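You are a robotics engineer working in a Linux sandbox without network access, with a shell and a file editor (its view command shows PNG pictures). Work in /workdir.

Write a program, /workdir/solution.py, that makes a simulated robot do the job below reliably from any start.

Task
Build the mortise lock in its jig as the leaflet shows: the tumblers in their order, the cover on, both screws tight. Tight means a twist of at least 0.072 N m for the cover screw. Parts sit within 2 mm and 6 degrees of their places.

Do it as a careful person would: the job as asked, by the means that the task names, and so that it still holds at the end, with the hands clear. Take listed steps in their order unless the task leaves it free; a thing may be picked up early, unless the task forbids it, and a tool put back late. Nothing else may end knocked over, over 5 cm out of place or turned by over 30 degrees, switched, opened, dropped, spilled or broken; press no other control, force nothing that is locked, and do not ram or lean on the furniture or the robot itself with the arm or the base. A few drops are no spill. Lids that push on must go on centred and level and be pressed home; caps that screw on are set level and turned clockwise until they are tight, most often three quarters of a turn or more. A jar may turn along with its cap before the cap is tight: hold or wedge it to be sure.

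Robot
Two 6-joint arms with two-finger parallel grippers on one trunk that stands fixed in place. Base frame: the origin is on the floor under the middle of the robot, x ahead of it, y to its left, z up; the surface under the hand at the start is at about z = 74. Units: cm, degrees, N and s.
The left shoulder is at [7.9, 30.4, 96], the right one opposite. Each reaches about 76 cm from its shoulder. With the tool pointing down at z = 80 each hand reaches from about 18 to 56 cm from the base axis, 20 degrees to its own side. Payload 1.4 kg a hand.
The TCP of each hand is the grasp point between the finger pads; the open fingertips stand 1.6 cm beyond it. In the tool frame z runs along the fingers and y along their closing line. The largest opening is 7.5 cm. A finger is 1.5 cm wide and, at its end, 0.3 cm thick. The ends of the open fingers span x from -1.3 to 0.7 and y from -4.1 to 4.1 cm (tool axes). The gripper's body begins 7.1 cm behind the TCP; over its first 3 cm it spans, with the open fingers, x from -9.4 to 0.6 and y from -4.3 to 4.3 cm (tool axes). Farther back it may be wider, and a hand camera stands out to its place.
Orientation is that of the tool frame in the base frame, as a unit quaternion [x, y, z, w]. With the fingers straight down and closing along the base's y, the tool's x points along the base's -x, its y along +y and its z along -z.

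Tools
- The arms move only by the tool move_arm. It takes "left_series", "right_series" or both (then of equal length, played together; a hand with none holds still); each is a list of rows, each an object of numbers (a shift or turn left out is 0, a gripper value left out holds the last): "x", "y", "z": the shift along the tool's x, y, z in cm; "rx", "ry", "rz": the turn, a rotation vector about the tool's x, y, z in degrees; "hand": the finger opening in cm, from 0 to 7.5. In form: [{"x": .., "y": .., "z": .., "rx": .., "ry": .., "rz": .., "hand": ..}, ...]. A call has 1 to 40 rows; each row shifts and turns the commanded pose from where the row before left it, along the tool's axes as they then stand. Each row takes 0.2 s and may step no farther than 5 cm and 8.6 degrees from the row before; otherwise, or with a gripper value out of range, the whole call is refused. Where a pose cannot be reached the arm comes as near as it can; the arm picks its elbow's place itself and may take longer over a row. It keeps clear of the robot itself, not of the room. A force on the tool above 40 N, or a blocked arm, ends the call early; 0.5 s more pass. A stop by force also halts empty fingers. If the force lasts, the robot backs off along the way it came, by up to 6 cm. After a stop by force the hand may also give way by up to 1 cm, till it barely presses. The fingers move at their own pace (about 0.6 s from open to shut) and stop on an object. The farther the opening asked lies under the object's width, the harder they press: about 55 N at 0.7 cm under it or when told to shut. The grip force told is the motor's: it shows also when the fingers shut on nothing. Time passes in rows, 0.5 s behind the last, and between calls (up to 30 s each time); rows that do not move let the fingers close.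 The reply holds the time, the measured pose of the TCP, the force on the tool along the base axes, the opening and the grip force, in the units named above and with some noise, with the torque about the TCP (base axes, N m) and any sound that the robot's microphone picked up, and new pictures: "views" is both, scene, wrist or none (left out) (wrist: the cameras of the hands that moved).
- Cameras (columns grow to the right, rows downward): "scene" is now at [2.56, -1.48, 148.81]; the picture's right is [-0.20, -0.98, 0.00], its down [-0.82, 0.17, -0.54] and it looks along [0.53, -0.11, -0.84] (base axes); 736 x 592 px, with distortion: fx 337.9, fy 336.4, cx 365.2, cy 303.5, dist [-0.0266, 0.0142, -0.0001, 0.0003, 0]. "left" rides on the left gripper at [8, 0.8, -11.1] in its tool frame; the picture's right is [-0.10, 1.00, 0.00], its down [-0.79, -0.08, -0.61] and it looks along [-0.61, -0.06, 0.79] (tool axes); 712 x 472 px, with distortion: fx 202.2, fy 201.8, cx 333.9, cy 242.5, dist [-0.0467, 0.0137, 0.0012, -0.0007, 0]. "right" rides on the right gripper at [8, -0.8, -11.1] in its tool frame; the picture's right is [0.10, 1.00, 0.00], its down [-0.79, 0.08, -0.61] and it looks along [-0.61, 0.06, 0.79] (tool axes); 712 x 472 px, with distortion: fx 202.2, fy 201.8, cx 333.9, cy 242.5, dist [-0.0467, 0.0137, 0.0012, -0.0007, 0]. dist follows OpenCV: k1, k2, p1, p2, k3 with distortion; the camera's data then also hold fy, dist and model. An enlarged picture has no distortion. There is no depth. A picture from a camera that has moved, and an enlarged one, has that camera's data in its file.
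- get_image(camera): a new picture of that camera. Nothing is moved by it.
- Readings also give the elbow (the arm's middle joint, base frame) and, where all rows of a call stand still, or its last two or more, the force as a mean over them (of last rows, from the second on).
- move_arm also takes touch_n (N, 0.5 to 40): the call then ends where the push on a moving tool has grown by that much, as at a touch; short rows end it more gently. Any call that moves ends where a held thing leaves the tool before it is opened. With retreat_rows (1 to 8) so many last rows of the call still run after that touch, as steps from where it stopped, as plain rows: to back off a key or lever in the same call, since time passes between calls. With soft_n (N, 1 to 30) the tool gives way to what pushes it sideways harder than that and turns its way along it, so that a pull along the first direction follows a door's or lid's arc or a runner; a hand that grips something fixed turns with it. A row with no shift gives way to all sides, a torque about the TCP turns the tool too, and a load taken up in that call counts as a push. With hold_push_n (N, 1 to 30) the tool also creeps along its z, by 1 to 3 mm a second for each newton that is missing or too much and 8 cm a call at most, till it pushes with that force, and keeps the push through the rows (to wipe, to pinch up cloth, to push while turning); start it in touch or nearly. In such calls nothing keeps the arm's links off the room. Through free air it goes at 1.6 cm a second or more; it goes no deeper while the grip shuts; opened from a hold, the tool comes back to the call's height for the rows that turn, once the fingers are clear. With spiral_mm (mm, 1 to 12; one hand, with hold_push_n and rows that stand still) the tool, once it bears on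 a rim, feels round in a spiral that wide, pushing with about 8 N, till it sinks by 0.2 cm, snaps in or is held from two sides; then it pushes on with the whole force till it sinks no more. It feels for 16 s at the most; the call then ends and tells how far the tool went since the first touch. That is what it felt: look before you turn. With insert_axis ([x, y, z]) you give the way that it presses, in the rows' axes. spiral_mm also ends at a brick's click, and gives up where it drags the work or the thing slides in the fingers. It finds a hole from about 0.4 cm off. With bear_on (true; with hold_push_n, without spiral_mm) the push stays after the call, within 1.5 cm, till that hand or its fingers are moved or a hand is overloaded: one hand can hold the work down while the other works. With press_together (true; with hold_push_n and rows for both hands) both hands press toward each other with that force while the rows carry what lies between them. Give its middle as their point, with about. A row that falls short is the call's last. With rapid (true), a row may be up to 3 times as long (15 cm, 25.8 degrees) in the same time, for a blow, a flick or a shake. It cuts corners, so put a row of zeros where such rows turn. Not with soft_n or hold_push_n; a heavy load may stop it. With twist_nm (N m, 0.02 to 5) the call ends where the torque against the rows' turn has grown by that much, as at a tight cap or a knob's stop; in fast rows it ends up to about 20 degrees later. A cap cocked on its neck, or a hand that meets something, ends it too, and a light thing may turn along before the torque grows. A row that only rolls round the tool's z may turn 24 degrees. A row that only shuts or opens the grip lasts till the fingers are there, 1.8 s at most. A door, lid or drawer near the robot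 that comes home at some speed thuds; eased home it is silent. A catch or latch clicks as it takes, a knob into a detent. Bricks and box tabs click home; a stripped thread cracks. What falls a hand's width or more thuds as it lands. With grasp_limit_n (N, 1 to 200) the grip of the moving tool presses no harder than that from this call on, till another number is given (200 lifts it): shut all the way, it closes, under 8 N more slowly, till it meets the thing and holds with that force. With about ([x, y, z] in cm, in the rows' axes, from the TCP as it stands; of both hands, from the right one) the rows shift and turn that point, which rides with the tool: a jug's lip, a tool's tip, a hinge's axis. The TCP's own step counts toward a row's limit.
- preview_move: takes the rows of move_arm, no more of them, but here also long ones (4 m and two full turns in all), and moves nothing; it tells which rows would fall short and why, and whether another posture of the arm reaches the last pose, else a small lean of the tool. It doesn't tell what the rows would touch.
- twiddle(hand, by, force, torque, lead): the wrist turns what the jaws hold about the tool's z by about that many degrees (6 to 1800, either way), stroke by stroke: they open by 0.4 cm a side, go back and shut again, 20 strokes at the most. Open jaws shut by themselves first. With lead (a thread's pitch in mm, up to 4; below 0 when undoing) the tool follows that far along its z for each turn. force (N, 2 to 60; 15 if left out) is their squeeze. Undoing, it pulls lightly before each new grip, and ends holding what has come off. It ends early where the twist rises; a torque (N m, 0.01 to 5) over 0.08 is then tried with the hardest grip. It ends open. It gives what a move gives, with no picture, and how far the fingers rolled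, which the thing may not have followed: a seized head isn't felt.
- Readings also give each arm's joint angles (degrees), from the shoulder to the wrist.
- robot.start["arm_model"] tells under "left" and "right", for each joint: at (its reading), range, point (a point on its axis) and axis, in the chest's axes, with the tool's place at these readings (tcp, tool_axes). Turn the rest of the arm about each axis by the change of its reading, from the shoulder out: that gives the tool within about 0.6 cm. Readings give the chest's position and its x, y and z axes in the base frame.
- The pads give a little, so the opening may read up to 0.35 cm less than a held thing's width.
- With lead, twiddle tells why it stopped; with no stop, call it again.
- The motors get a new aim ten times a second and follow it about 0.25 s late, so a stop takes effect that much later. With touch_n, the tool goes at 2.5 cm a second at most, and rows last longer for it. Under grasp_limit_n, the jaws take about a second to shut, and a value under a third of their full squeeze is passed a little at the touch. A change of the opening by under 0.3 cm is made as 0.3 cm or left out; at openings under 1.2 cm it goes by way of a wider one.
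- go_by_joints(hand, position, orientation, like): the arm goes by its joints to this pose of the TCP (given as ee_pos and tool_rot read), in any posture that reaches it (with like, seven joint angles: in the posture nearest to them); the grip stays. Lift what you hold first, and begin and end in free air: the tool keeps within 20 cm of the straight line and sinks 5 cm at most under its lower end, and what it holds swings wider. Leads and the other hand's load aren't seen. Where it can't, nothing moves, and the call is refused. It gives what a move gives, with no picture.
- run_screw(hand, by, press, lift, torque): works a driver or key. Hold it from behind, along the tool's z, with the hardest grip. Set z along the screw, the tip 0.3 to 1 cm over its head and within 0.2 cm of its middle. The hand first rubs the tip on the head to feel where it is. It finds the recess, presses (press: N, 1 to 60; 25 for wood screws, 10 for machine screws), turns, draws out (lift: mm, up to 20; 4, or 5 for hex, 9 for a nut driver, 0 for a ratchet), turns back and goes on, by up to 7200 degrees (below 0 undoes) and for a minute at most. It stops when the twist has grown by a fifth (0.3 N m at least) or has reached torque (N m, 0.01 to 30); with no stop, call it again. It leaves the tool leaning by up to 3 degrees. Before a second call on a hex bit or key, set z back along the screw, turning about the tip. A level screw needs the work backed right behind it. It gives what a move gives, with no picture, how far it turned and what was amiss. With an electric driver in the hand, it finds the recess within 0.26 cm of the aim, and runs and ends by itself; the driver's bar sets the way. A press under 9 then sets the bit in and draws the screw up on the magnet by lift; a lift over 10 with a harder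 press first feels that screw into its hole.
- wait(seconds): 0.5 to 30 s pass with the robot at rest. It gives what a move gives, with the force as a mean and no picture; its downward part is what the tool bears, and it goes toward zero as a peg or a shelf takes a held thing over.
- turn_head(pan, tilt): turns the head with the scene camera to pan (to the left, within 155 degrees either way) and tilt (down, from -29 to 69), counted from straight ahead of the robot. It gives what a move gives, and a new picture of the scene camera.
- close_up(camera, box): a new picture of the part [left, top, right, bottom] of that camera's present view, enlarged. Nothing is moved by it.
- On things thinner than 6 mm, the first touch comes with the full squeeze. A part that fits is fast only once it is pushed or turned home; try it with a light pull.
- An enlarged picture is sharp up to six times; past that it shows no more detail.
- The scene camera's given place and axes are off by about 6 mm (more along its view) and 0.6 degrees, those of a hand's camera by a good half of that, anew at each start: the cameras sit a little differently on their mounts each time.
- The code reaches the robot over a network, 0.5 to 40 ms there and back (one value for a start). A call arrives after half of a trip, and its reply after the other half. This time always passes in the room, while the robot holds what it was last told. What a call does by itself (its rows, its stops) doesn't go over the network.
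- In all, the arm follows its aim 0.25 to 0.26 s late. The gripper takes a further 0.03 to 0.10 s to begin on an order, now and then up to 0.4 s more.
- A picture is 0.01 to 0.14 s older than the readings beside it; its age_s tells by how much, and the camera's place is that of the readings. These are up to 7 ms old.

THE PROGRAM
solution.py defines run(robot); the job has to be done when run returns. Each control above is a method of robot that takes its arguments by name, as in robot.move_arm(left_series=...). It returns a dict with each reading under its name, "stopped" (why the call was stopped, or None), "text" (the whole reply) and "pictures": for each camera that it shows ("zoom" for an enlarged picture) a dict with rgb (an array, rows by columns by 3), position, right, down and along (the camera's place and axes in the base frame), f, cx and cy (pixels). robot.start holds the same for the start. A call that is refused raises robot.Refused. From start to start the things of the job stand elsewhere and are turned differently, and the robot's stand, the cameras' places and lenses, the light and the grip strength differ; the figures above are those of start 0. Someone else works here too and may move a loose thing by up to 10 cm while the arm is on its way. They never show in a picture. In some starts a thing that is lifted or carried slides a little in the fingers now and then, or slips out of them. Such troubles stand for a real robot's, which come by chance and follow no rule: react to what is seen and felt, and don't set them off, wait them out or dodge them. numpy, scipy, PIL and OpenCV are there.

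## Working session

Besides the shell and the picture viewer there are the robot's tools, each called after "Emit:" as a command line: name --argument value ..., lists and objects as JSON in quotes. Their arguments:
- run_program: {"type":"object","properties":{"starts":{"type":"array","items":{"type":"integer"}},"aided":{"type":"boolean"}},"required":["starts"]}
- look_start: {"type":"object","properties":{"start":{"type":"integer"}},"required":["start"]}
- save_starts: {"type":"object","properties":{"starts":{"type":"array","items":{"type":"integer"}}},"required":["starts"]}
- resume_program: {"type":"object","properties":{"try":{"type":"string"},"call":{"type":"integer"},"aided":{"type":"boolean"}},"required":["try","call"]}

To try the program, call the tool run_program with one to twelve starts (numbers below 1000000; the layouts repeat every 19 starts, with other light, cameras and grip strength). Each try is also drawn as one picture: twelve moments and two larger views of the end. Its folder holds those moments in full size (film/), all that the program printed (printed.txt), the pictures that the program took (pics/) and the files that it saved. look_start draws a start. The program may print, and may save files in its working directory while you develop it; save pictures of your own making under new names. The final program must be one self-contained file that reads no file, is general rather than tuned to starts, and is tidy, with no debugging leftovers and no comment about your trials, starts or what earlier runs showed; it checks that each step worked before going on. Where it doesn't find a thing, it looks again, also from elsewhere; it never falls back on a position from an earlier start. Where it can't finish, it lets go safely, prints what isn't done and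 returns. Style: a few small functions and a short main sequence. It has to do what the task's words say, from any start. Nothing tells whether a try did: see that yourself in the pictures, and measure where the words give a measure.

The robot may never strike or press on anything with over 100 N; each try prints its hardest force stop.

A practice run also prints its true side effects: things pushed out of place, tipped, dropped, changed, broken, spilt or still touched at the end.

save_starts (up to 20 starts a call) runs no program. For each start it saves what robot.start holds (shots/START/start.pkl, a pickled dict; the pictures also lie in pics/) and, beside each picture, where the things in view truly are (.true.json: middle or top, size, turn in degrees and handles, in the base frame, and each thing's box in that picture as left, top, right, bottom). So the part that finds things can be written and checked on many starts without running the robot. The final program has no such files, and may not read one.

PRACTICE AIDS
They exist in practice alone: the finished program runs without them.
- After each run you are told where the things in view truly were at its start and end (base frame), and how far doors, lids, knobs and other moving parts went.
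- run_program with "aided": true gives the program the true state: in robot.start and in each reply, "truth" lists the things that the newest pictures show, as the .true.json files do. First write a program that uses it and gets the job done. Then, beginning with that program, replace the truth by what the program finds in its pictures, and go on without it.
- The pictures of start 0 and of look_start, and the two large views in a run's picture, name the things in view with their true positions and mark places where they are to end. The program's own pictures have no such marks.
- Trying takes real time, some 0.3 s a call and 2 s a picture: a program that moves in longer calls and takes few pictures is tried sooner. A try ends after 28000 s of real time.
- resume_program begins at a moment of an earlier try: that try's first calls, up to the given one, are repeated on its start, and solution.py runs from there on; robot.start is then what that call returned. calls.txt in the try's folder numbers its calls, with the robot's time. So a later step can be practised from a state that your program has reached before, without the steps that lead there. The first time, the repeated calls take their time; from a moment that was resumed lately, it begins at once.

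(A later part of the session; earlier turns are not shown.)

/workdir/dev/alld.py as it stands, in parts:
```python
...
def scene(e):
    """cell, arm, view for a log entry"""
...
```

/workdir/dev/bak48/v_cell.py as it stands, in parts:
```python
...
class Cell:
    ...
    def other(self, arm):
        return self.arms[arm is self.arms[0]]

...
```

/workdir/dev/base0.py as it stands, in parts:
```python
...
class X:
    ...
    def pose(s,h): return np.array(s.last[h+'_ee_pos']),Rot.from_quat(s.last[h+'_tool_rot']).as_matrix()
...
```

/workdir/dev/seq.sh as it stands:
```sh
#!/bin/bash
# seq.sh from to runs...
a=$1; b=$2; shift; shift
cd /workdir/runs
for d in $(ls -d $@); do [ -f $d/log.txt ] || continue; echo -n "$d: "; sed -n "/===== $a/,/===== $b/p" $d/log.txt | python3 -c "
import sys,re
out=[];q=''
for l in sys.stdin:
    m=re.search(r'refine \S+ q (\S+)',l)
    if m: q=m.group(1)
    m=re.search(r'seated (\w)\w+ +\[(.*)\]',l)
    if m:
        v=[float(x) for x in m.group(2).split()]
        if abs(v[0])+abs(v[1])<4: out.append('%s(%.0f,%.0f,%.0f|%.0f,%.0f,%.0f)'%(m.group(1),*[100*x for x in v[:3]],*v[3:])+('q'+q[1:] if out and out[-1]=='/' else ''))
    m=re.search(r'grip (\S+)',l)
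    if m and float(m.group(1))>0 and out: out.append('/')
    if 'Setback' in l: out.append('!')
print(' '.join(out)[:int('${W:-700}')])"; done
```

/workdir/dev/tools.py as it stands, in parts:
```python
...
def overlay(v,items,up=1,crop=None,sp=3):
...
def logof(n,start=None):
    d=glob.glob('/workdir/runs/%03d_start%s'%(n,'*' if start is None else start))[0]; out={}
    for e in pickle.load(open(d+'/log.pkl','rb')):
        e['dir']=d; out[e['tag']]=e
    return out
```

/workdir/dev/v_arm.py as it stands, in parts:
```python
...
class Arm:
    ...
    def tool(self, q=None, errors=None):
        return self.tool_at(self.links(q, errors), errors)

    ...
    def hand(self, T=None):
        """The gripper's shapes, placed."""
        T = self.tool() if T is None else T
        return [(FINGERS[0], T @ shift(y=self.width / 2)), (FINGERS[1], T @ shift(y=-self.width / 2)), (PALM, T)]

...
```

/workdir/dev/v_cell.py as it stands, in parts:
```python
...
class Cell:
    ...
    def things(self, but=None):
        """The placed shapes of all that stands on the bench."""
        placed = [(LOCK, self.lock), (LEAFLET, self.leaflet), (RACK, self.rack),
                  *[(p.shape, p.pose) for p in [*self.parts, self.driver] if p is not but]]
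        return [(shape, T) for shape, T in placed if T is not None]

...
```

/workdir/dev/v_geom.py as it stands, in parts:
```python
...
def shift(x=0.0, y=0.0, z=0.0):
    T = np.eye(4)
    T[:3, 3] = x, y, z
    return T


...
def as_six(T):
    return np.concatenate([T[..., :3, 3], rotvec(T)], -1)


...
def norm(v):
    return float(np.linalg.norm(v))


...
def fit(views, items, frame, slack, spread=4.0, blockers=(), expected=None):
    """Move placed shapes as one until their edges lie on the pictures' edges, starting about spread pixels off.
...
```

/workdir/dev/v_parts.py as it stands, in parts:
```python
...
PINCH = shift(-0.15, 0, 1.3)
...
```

View /tmp/a.png

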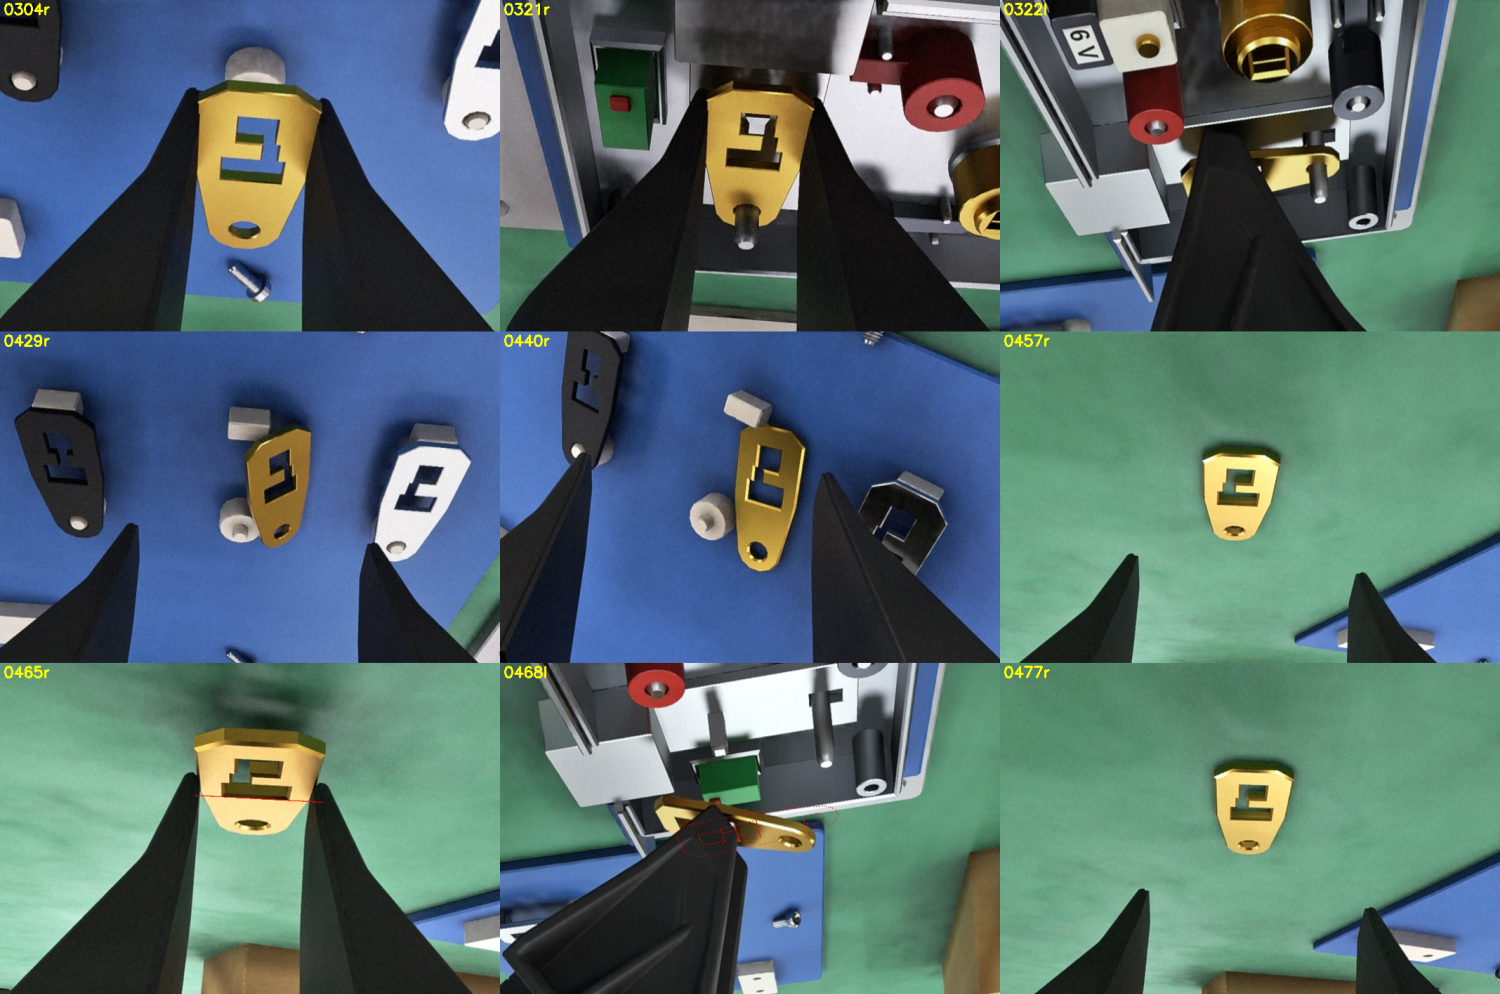

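```bash
cd /workdir/dev; grep -h " eye " ../runs/068_start*/log.txt | paste - - ; W=300 ./seq.sh "brass tumbler" cover '068_*' | cut -c1-330; cat > /tmp/t.py <<'EOF'
from alld import *
ims=[]
for s,tags in (('133',('0325l','0291l','0619l')),):
  L=logof(68,s)
  for t in tags:
    t=[k for k in L if k>=t[:4] and k.endswith(t[-1])][0]
    c,a,v=scene(L[t]); v.pose=L[t]['anchored']
    ims.append(cv2.resize(overlay(v,a.other.hand()[:2],sp=3),(1068,708)))
L=logof(68,'133'); t=[k for k in L if k.endswith('r')][0]; c,a,v=scene(L[t]); c2,a2,_=scene(L[[k for k in L if k.endswith('r')][1]]); v.pose=a.tool()@a2.eye
ims.append(cv2.resize(overlay(v,a.hand()[:2],sp=3),(1068,708)))
cv2.imwrite('/tmp/a.png',cv2.resize(np.vstack([np.hstack(ims[:2]),np.hstack(ims[2:])]),None,fx=.75,fy=.75,interpolation=cv2.INTER_AREA))
EOF
PYTHONPATH=$PYTHONPATH:. python3 /tmp/t.py
```

```text
[15 50s] eye [-0.18 -0.49 -0.03  0.4  -0.31  0.4 ]	[32 101s] eye [-0.08  0.22 -0.51 -0.16  0.36 -0.09]
[15 58s] eye [-0.46 -0.06  0.35 -0.11 -0.23  0.59]	[34 115s] eye [-0.09 -0.01 -0.09 -0.1  -0.16  0.52]
[15 53s] eye [-0.27  0.06 -0.07  0.55 -0.49  0.55]	[32 94s] eye [-0.17 -0.14  0.26  0.36 -0.75 -0.09]
[15 43s] eye [-0.2  -0.2  -0.    0.02 -0.2   0.  ]	[35 100s] eye [ 0.05 -0.02  0.15 -0.06  0.22  0.35]
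[15 48s] eye [-0.    0.47 -0.47 -0.5  -0.34 -0.34]	[33 97s] eye [-0.05  0.22 -0.33  0.05 -0.12 -0.49]
[15 50s] eye [ 0.01  0.34 -0.34  0.01 -0.04  0.37]	[32 101s] eye [-0.17 -0.03 -0.04  0.27 -0.11 -0.16]
[15 45s] eye [-0.65  0.16 -0.05 -0.21 -0.26  0.24]	[34 103s] eye [-0.12  0.21  0.08  0.2  -0.19 -0.02]
[15 50s] eye [-0.17 -0.01 -0.01 -0.24 -0.59 -0.18]	[34 100s] eye [-0.72  0.29  0.58  0.05  0.02  0.44]
[15 42s] eye [ 0.09  0.02 -0.34  0.   -0.18 -0.19]	[31 94s] eye [-0.23  0.13  0.18 -0.3  -0.39  0.05]
[15 47s] eye [ 0.33  0.27 -0.35 -0.14  0.58  0.11]	[32 88s] eye [ 0.17 -0.09 -0.12 -0.1  -0.47  0.3 ]
[43 118s] eye [-0.01 -0.03  0.    0.03 -0.01  0.09]	[15 42s] eye [ 0.14 -0.03 -0.51 -0.29 -0.52 -0.31]
[34 103s] eye [-0.05  0.09  0.09 -0.15 -0.34  0.07]	[15 39s] eye [-0.2  -0.07 -0.52 -0.2   0.07  0.13]
[32 99s] eye [-0.42  0.37  0.06 -0.14  0.11 -0.67]	
068_start133: F(-4,-3,71|-0,0,0) F(-4,-3,71|-0,0,0) F(-3,-2,71|-0,0,0) F(-3,-2,71|-0,0,0) F(-1,0,72|0,0,0) F(-3,-3,71|0,0,-0) F(-3,-3,71|0,1,0) F(-2,-2,71|0,0,0) F(3,1,71|-0,0,0) F(2,1,71|-0,0,0) F(-1,-3,70|-0,0,0) F(-4,-3,72|0,0,0) F(-4,-2,71|-0,0,0) F(-1,-1,71|-0,0,0) F(0,-0,72|-0,0,1) F(-3,-4,70|-0,1,0) F(-3,-
068_start134: T(-5,-3,6|0,0,0) / T(-3,-4,5|-0,0,0)q.89 T(4,-1,9|1,0,-0) / T(-0,-1,6|-0,1,0)q.84 T(-1,-1,47|0,0,0) / T(0,-2,6|-1,-0,0)q.87
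068_start136: T(-4,-3,35|0,1,0) / T(-4,-3,7|-0,1,-0)q.88 T(-5,-5,14|-0,0,0) / T(-3,-1,6|-1,0,0)q.86 T(-3,-4,30|-0,0,-0) / T(-4,-4,7|-0,0,-0)q.88
068_start139: T(-3,-3,27|0,1,0) / T(-4,-4,7|-1,0,0)q.89 T(-3,-3,6|0,0,-0) / T(-4,-1,6|-1,0,-0)q.86 T(-3,-3,27|-0,1,0) / T(-2,-3,7|-1,0,1)q.88
068_start140: T(-6,-3,26|-0,0,0) / T(-5,-2,7|-0,1,-0)q.89 T(-4,-3,8|-0,0,0) / T(-4,-4,5|-1,0,1)q.85 T(-4,-5,45|0,0,0) / T(-5,-3,7|-0,0,1)q.88
068_start141: T(-4,-2,32|-0,0,0) / T(-3,-2,5|-1,0,-0)q.87 T(-4,-6,30|-0,1,0) / T(-1,-7,5|-1,0,0)q.85 T(0,-5,27|-0,1,0) / T(-4,-4,6|-1,-0,0)q.85
068_start142: T(-5,-3,35|1,0,0) / T(-4,-3,5|-1,0,-0)q.85 T(-5,-4,7|-1,0,0) / T(-5,-6,7|-1,1,0)q.84 T(-4,-5,33|0,-0,0) / T(-6,-4,8|-1,0,0)q.87
068_start144: T(0,-4,36|1,0,-0) / T(-0,-7,6|0,0,1)q.89 T(-4,-7,18|0,-0,1) / T(-2,-5,5|-0,0,1)q.86 T(-4,-3,24|-1,0,0) / T(-4,-1,6|-0,0,1)q.90
068_start146: T(-0,-3,38|0,0,0) / T(-2,-2,4|-0,-0,0)q.86 T(-1,-3,31|0,-0,-0) / T(-1,-3,2|-0,-5,0)q.64 T(-0,-4,45|1,-0,0) / T(-1,-1,5|-1,0,1)q.86
068_start149: 
068_start150: 
068_start151: T(1,-4,24|1,0,0) / T(-5,-5,8|-0,0,1)q.86 T(-4,-4,11|-0,2,0) / T(-5,-5,8|-1,0,1)q.86 / T(-5,-5,6|1,-0,0)q.83 / T(-5,-6,8|-1,0,1)q.87
```

View /tmp/a.png

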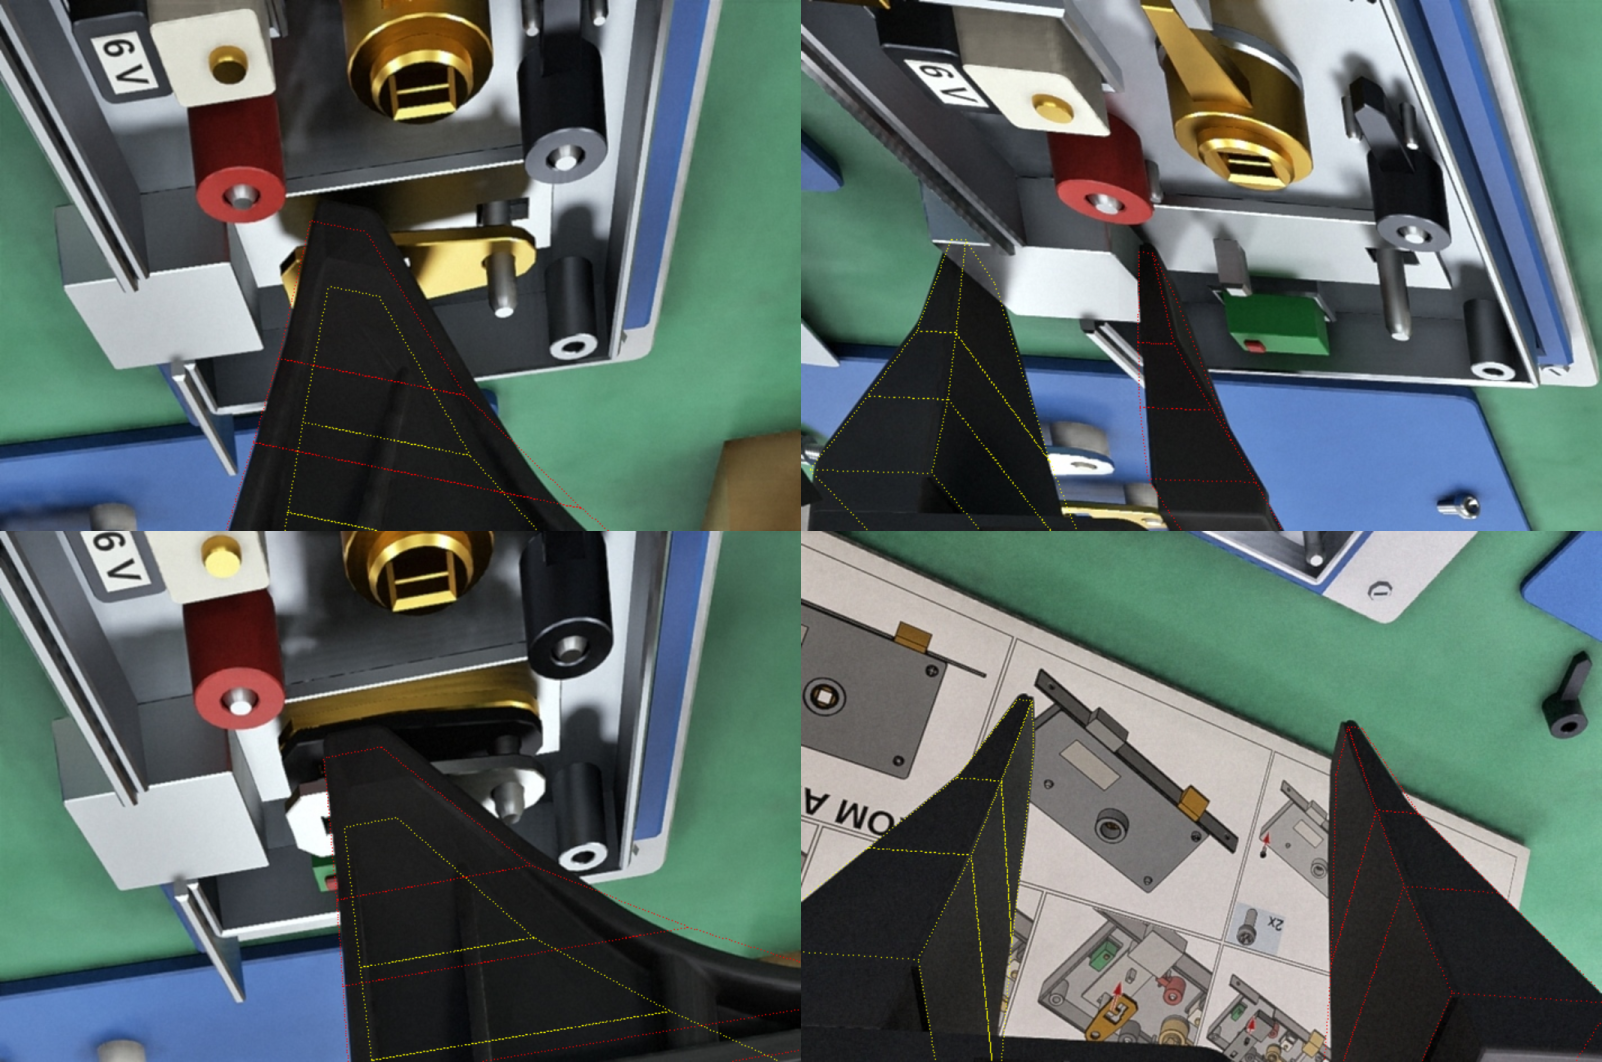

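```bash
cd /workdir/dev; cat > t40.py <<'EOF'
from alld import *
import alld
alld.say=lambda *a: None
np.set_printoptions(precision=2,suppress=True,linewidth=200)
for d in sorted(glob.glob('/workdir/runs/068_start*')+glob.glob('/workdir/runs/056_start*'))[int(sys.argv[1])::2]:
    n,s=os.path.basename(d).split('_start'); L=logof(int(n),s); tags=[t for t in L if t[-1] in 'lr' and t[0].isdigit()]
    res={'l':[],'r':[]}; info={}
    for t,u in zip(tags,tags[1:]):
        if int(u[:4])==int(t[:4])+1 and t[-1]!=u[-1] and 'anchored' in L[t] and 'anchored' in L[u] and len(res[t[-1]])<6:
            k=int(t[-1]=='r')
            if not L[u]['state']['arms'][k]['load'] or (res[t[-1]] and int(t[:4])<res[t[-1]][-1][0]+12): continue
            c,a,v=scene(L[t]); v.pose=L[t]['anchored']; c2,b,w=scene(L[u]); w.pose=L[u]['anchored']
            T=v.pose@inv(a.eye); a.width=c2.arms[k].width
            sight=(T@PINCH-v.pose)[:3,3]; sight/=norm(sight)
            best=max((fit([v,w],a.hand(shift(*sight*dd)@T)[:2],shift(*sight*dd)@T@PINCH,(.4,.4,.4,.5,.5,.5),5,[x for x in c2.things()]+[(sh,T@h) for sh,h in c2.arms[k].load])+(dd,) for dd in (-.4,-.2,0,.2,.4)),key=lambda f:f[1])
            U=best[0]@shift(*sight*best[2])@T
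            res[t[-1]].append((int(t[:4]),(inv(T@PINCH)@U@PINCH)[:3,3],best[1])); info[t[-1]]=as_six(a.eye@inv(a.mount)),((inv(PINCH)@a.mount@inv(a.eye)@PINCH)[:3,3])
    for side in 'lr':
        if res[side]:
            X=np.array([r[1] for r in res[side]]); print(n,s,side,'stereo',np.median(X,0),'sd',X.std(0),'q %.2f'%np.mean([r[2] for r in res[side]]),'mono moved tip',info[side][1],flush=True)
EOF
(timeout 570 python3 t40.py 0 > /tmp/o1.txt 2>&1 & timeout 570 python3 t40.py 1 > /tmp/o2.txt 2>&1; wait); sort /tmp/o1.txt /tmp/o2.txt
```

```text
056 105 l stereo [ 0.03 -0.04 -0.  ] sd [0.04 0.01 0.08] q 0.45 mono moved tip [0.33 0.31 0.07]
056 105 r stereo [ 0.1   0.03 -0.18] sd [0.01 0.   0.02] q 0.50 mono moved tip [0.39 0.02 0.1 ]
056 116 l stereo [ 0.05 -0.04  0.05] sd [0.02 0.01 0.02] q 0.47 mono moved tip [0.34 0.02 0.07]
056 116 r stereo [ 0.04  0.04 -0.01] sd [0.04 0.04 0.18] q 0.43 mono moved tip [-0.08  0.13  0.05]
056 118 l stereo [0.04 0.   0.06] sd [0.03 0.01 0.03] q 0.49 mono moved tip [-0.22 -0.13  0.55]
056 118 r stereo [-0.02 -0.    0.02] sd [0.04 0.01 0.04] q 0.55 mono moved tip [-0.02  0.26  0.06]
056 119 l stereo [ 0.04 -0.02  0.09] sd [0. 0. 0.] q 0.37 mono moved tip [-0.15 -0.05  0.1 ]
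056 119 r stereo [0.   0.03 0.03] sd [0.03 0.01 0.06] q 0.49 mono moved tip [ 0.37  0.01 -0.29]
056 126 l stereo [-0.04 -0.01  0.  ] sd [0.04 0.01 0.05] q 0.41 mono moved tip [ 0.04 -0.5  -0.39]
056 126 r stereo [0.04 0.04 0.06] sd [0.04 0.   0.06] q 0.41 mono moved tip [ 0.08 -0.78 -0.05]
056 127 l stereo [ 0.06  0.13 -0.09] sd [0. 0. 0.] q 0.45 mono moved tip [ 0.18 -0.08 -0.1 ]
056 127 r stereo [ 0.01 -0.02  0.03] sd [0.04 0.03 0.01] q 0.48 mono moved tip [ 0.85  0.29 -0.45]
056 128 l stereo [ 0.04  0.1  -0.03] sd [0.02 0.01 0.05] q 0.38 mono moved tip [ 0.28 -0.39 -0.19]
056 128 r stereo [ 0.05 -0.06 -0.  ] sd [0.06 0.01 0.07] q 0.48 mono moved tip [0.34 0.01 0.06]
056 129 l stereo [-0.   -0.01 -0.04] sd [0.06 0.01 0.16] q 0.44 mono moved tip [ 0.53 -0.04  0.32]
056 129 r stereo [ 0.16  0.02 -0.1 ] sd [0.03 0.02 0.06] q 0.41 mono moved tip [-0.08 -0.17  0.41]
068 133 l stereo [ 0.04 -0.01 -0.05] sd [0.03 0.   0.02] q 0.48 mono moved tip [0.19 0.5  0.02]
068 133 r stereo [-0.09 -0.04  0.4 ] sd [0.03 0.01 0.04] q 0.48 mono moved tip [ 0.07 -0.23  0.51]
068 134 l stereo [0.02 0.02 0.06] sd [0.04 0.01 0.09] q 0.45 mono moved tip [ 0.46  0.05 -0.35]
068 134 r stereo [ 0.    0.04 -0.  ] sd [0.03 0.02 0.08] q 0.41 mono moved tip [0.09 0.01 0.09]
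068 136 l stereo [ 0.01 -0.02 -0.01] sd [0.06 0.01 0.14] q 0.45 mono moved tip [ 0.28 -0.05  0.07]
068 136 r stereo [ 0.06 -0.01 -0.01] sd [0.02 0.02 0.03] q 0.47 mono moved tip [ 0.18  0.15 -0.26]
068 139 l stereo [-0.01 -0.01  0.09] sd [0.05 0.01 0.15] q 0.46 mono moved tip [0.21 0.2  0.  ]
068 139 r stereo [ 0.03 -0.04 -0.04] sd [0.02 0.02 0.12] q 0.38 mono moved tip [-0.05  0.02 -0.15]
068 140 l stereo [ 0.05 -0.03 -0.05] sd [0.03 0.01 0.05] q 0.48 mono moved tip [ 0.02 -0.48  0.47]
068 140 r stereo [ 0.12  0.07 -0.05] sd [0.05 0.02 0.13] q 0.44 mono moved tip [ 0.05 -0.22  0.33]
068 141 l stereo [-0.04 -0.    0.21] sd [0. 0. 0.] q 0.55 mono moved tip [-0.02 -0.34  0.34]
068 141 r stereo [-0.05 -0.01  0.03] sd [0.06 0.02 0.02] q 0.49 mono moved tip [0.18 0.04 0.04]
068 142 l stereo [ 0.04 -0.04 -0.06] sd [0.05 0.01 0.13] q 0.42 mono moved tip [ 0.65 -0.16  0.05]
068 142 r stereo [ 0.01  0.01 -0.01] sd [0.12 0.04 0.21] q 0.42 mono moved tip [ 0.13 -0.2  -0.08]
068 144 l stereo [ 0.08 -0.03 -0.01] sd [0.06 0.01 0.09] q 0.48 mono moved tip [0.18 0.01 0.01]
068 144 r stereo [0.01 0.04 0.02] sd [0.04 0.02 0.02] q 0.43 mono moved tip [ 0.72 -0.29 -0.58]
068 146 l stereo [-0.05  0.08 -0.01] sd [0.06 0.02 0.07] q 0.43 mono moved tip [-0.09 -0.02  0.34]
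068 146 r stereo [-0.01 -0.05  0.07] sd [0.02 0.01 0.08] q 0.45 mono moved tip [ 0.24 -0.14 -0.18]
068 149 l stereo [0.04 0.04 0.03] sd [0.05 0.02 0.2 ] q 0.40 mono moved tip [-0.35 -0.28  0.35]
068 149 r stereo [-0.03 -0.04  0.02] sd [0.03 0.   0.07] q 0.46 mono moved tip [-0.15  0.13  0.12]
068 150 l stereo [-0.03 -0.06 -0.02] sd [0.02 0.01 0.09] q 0.51 mono moved tip [-0.13  0.02  0.51]
068 150 r stereo [ 0.1  -0.03  0.04] sd [0.01 0.   0.03] q 0.55 mono moved tip [ 0.06 -0.09 -0.09]
068 151 l stereo [0.04 0.09 0.08] sd [0.14 0.02 0.26] q 0.45 mono moved tip [0.19 0.06 0.52]
068 151 r stereo [-0.01  0.01  0.01] sd [0.02 0.01 0.03] q 0.43 mono moved tip [ 0.42 -0.37 -0.06]
```

```bash
cd /workdir/dev; ls; wc -l v_*.py; cat m; cat lg; cat seq.sh
```

```text
alld.py
an1.py
ba0.pkl
ba0.py
bak48
bak54
bak67
base0.py
cal.py
cal7.pkl
case.pkl
case2.pkl
case2.py
case_fit.py
driver.pkl
driver.py
ed.py
finger.pkl
finger.py
k10.pkl
kin0.py
lg
m
mk.py
parts.pkl
parts.py
rect.py
refine.py
seq.sh
sheet.py
show.py
t1.py
t10.py
t11.py
t12.py
t13.py
t14.py
t15.py
t16.py
t2.py
t20.py
t21.py
t22.py
t23.py
t24.py
t25.py
t26.py
t3.py
t4.py
t40.py
t5.py
t6.py
t7.py
t8.py
t9.py
t_a.py
t_arm.py
t_col.py
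t_det.py
tools.py
v_arm.py
v_case.py
v_cell.py
v_chain.py
v_drive.py
v_geom.py
v_hand.py
v_job.py
v_kit.py
v_parts.py
v_scene.py
x11.py
x13.py
x14.py
x16.py
x17.py
x18.py
x22.py
x23.py
x25.py
x26.py
x27.py
x28.py
x29.py
x30.py
x31.py
x32.py
x33.py
x34.py
x35.py
x36.py
x37.py
x38.py
x39.py
x_log.py
x_log2.py
x_prof.py
   216 v_arm.py
    37 v_case.py
   193 v_cell.py
    74 v_chain.py
   191 v_drive.py
   392 v_geom.py
   452 v_hand.py
   124 v_job.py
   109 v_kit.py
    70 v_parts.py
   161 v_scene.py
  2019 total
#!/bin/bash
cd /workdir/dev; python3 mk.py v_geom v_case v_parts v_chain v_arm v_scene v_kit v_cell v_hand v_drive v_job "$@"
#!/bin/bash
# lg run[_startN] [grep -v pattern]
cat /workdir/runs/$1*/log.txt | grep -v "${2:- lock 0\|refine}" | sed 's/^\[\([0-9]*\) [0-9]*s\]/\1/; s/\[ /[/g; s/ 0\./ ./g; s/-0\./-./g; s/\[0\./[./g' | tr -s ' ' | cut -c1-220
#!/bin/bash
# seq.sh from to runs...
a=$1; b=$2; shift; shift
cd /workdir/runs
for d in $(ls -d $@); do [ -f $d/log.txt ] || continue; echo -n "$d: "; sed -n "/===== $a/,/===== $b/p" $d/log.txt | python3 -c "
import sys,re
out=[];q=''
for l in sys.stdin:
    m=re.search(r'refine \S+ q (\S+)',l)
    if m: q=m.group(1)
    m=re.search(r'seated (\w)\w+ +\[(.*)\]',l)
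    if m:
        v=[float(x) for x in m.group(2).split()]
        if abs(v[0])+abs(v[1])<4: out.append('%s(%.0f,%.0f,%.0f|%.0f,%.0f,%.0f)'%(m.group(1),*[100*x for x in v[:3]],*v[3:])+('q'+q[1:] if out and out[-1]=='/' else ''))
    m=re.search(r'grip (\S+)',l)
    if m and float(m.group(1))>0 and out: out.append('/')
    if 'Setback' in l: out.append('!')
print(' '.join(out)[:int('${W:-700}')])"; done
```

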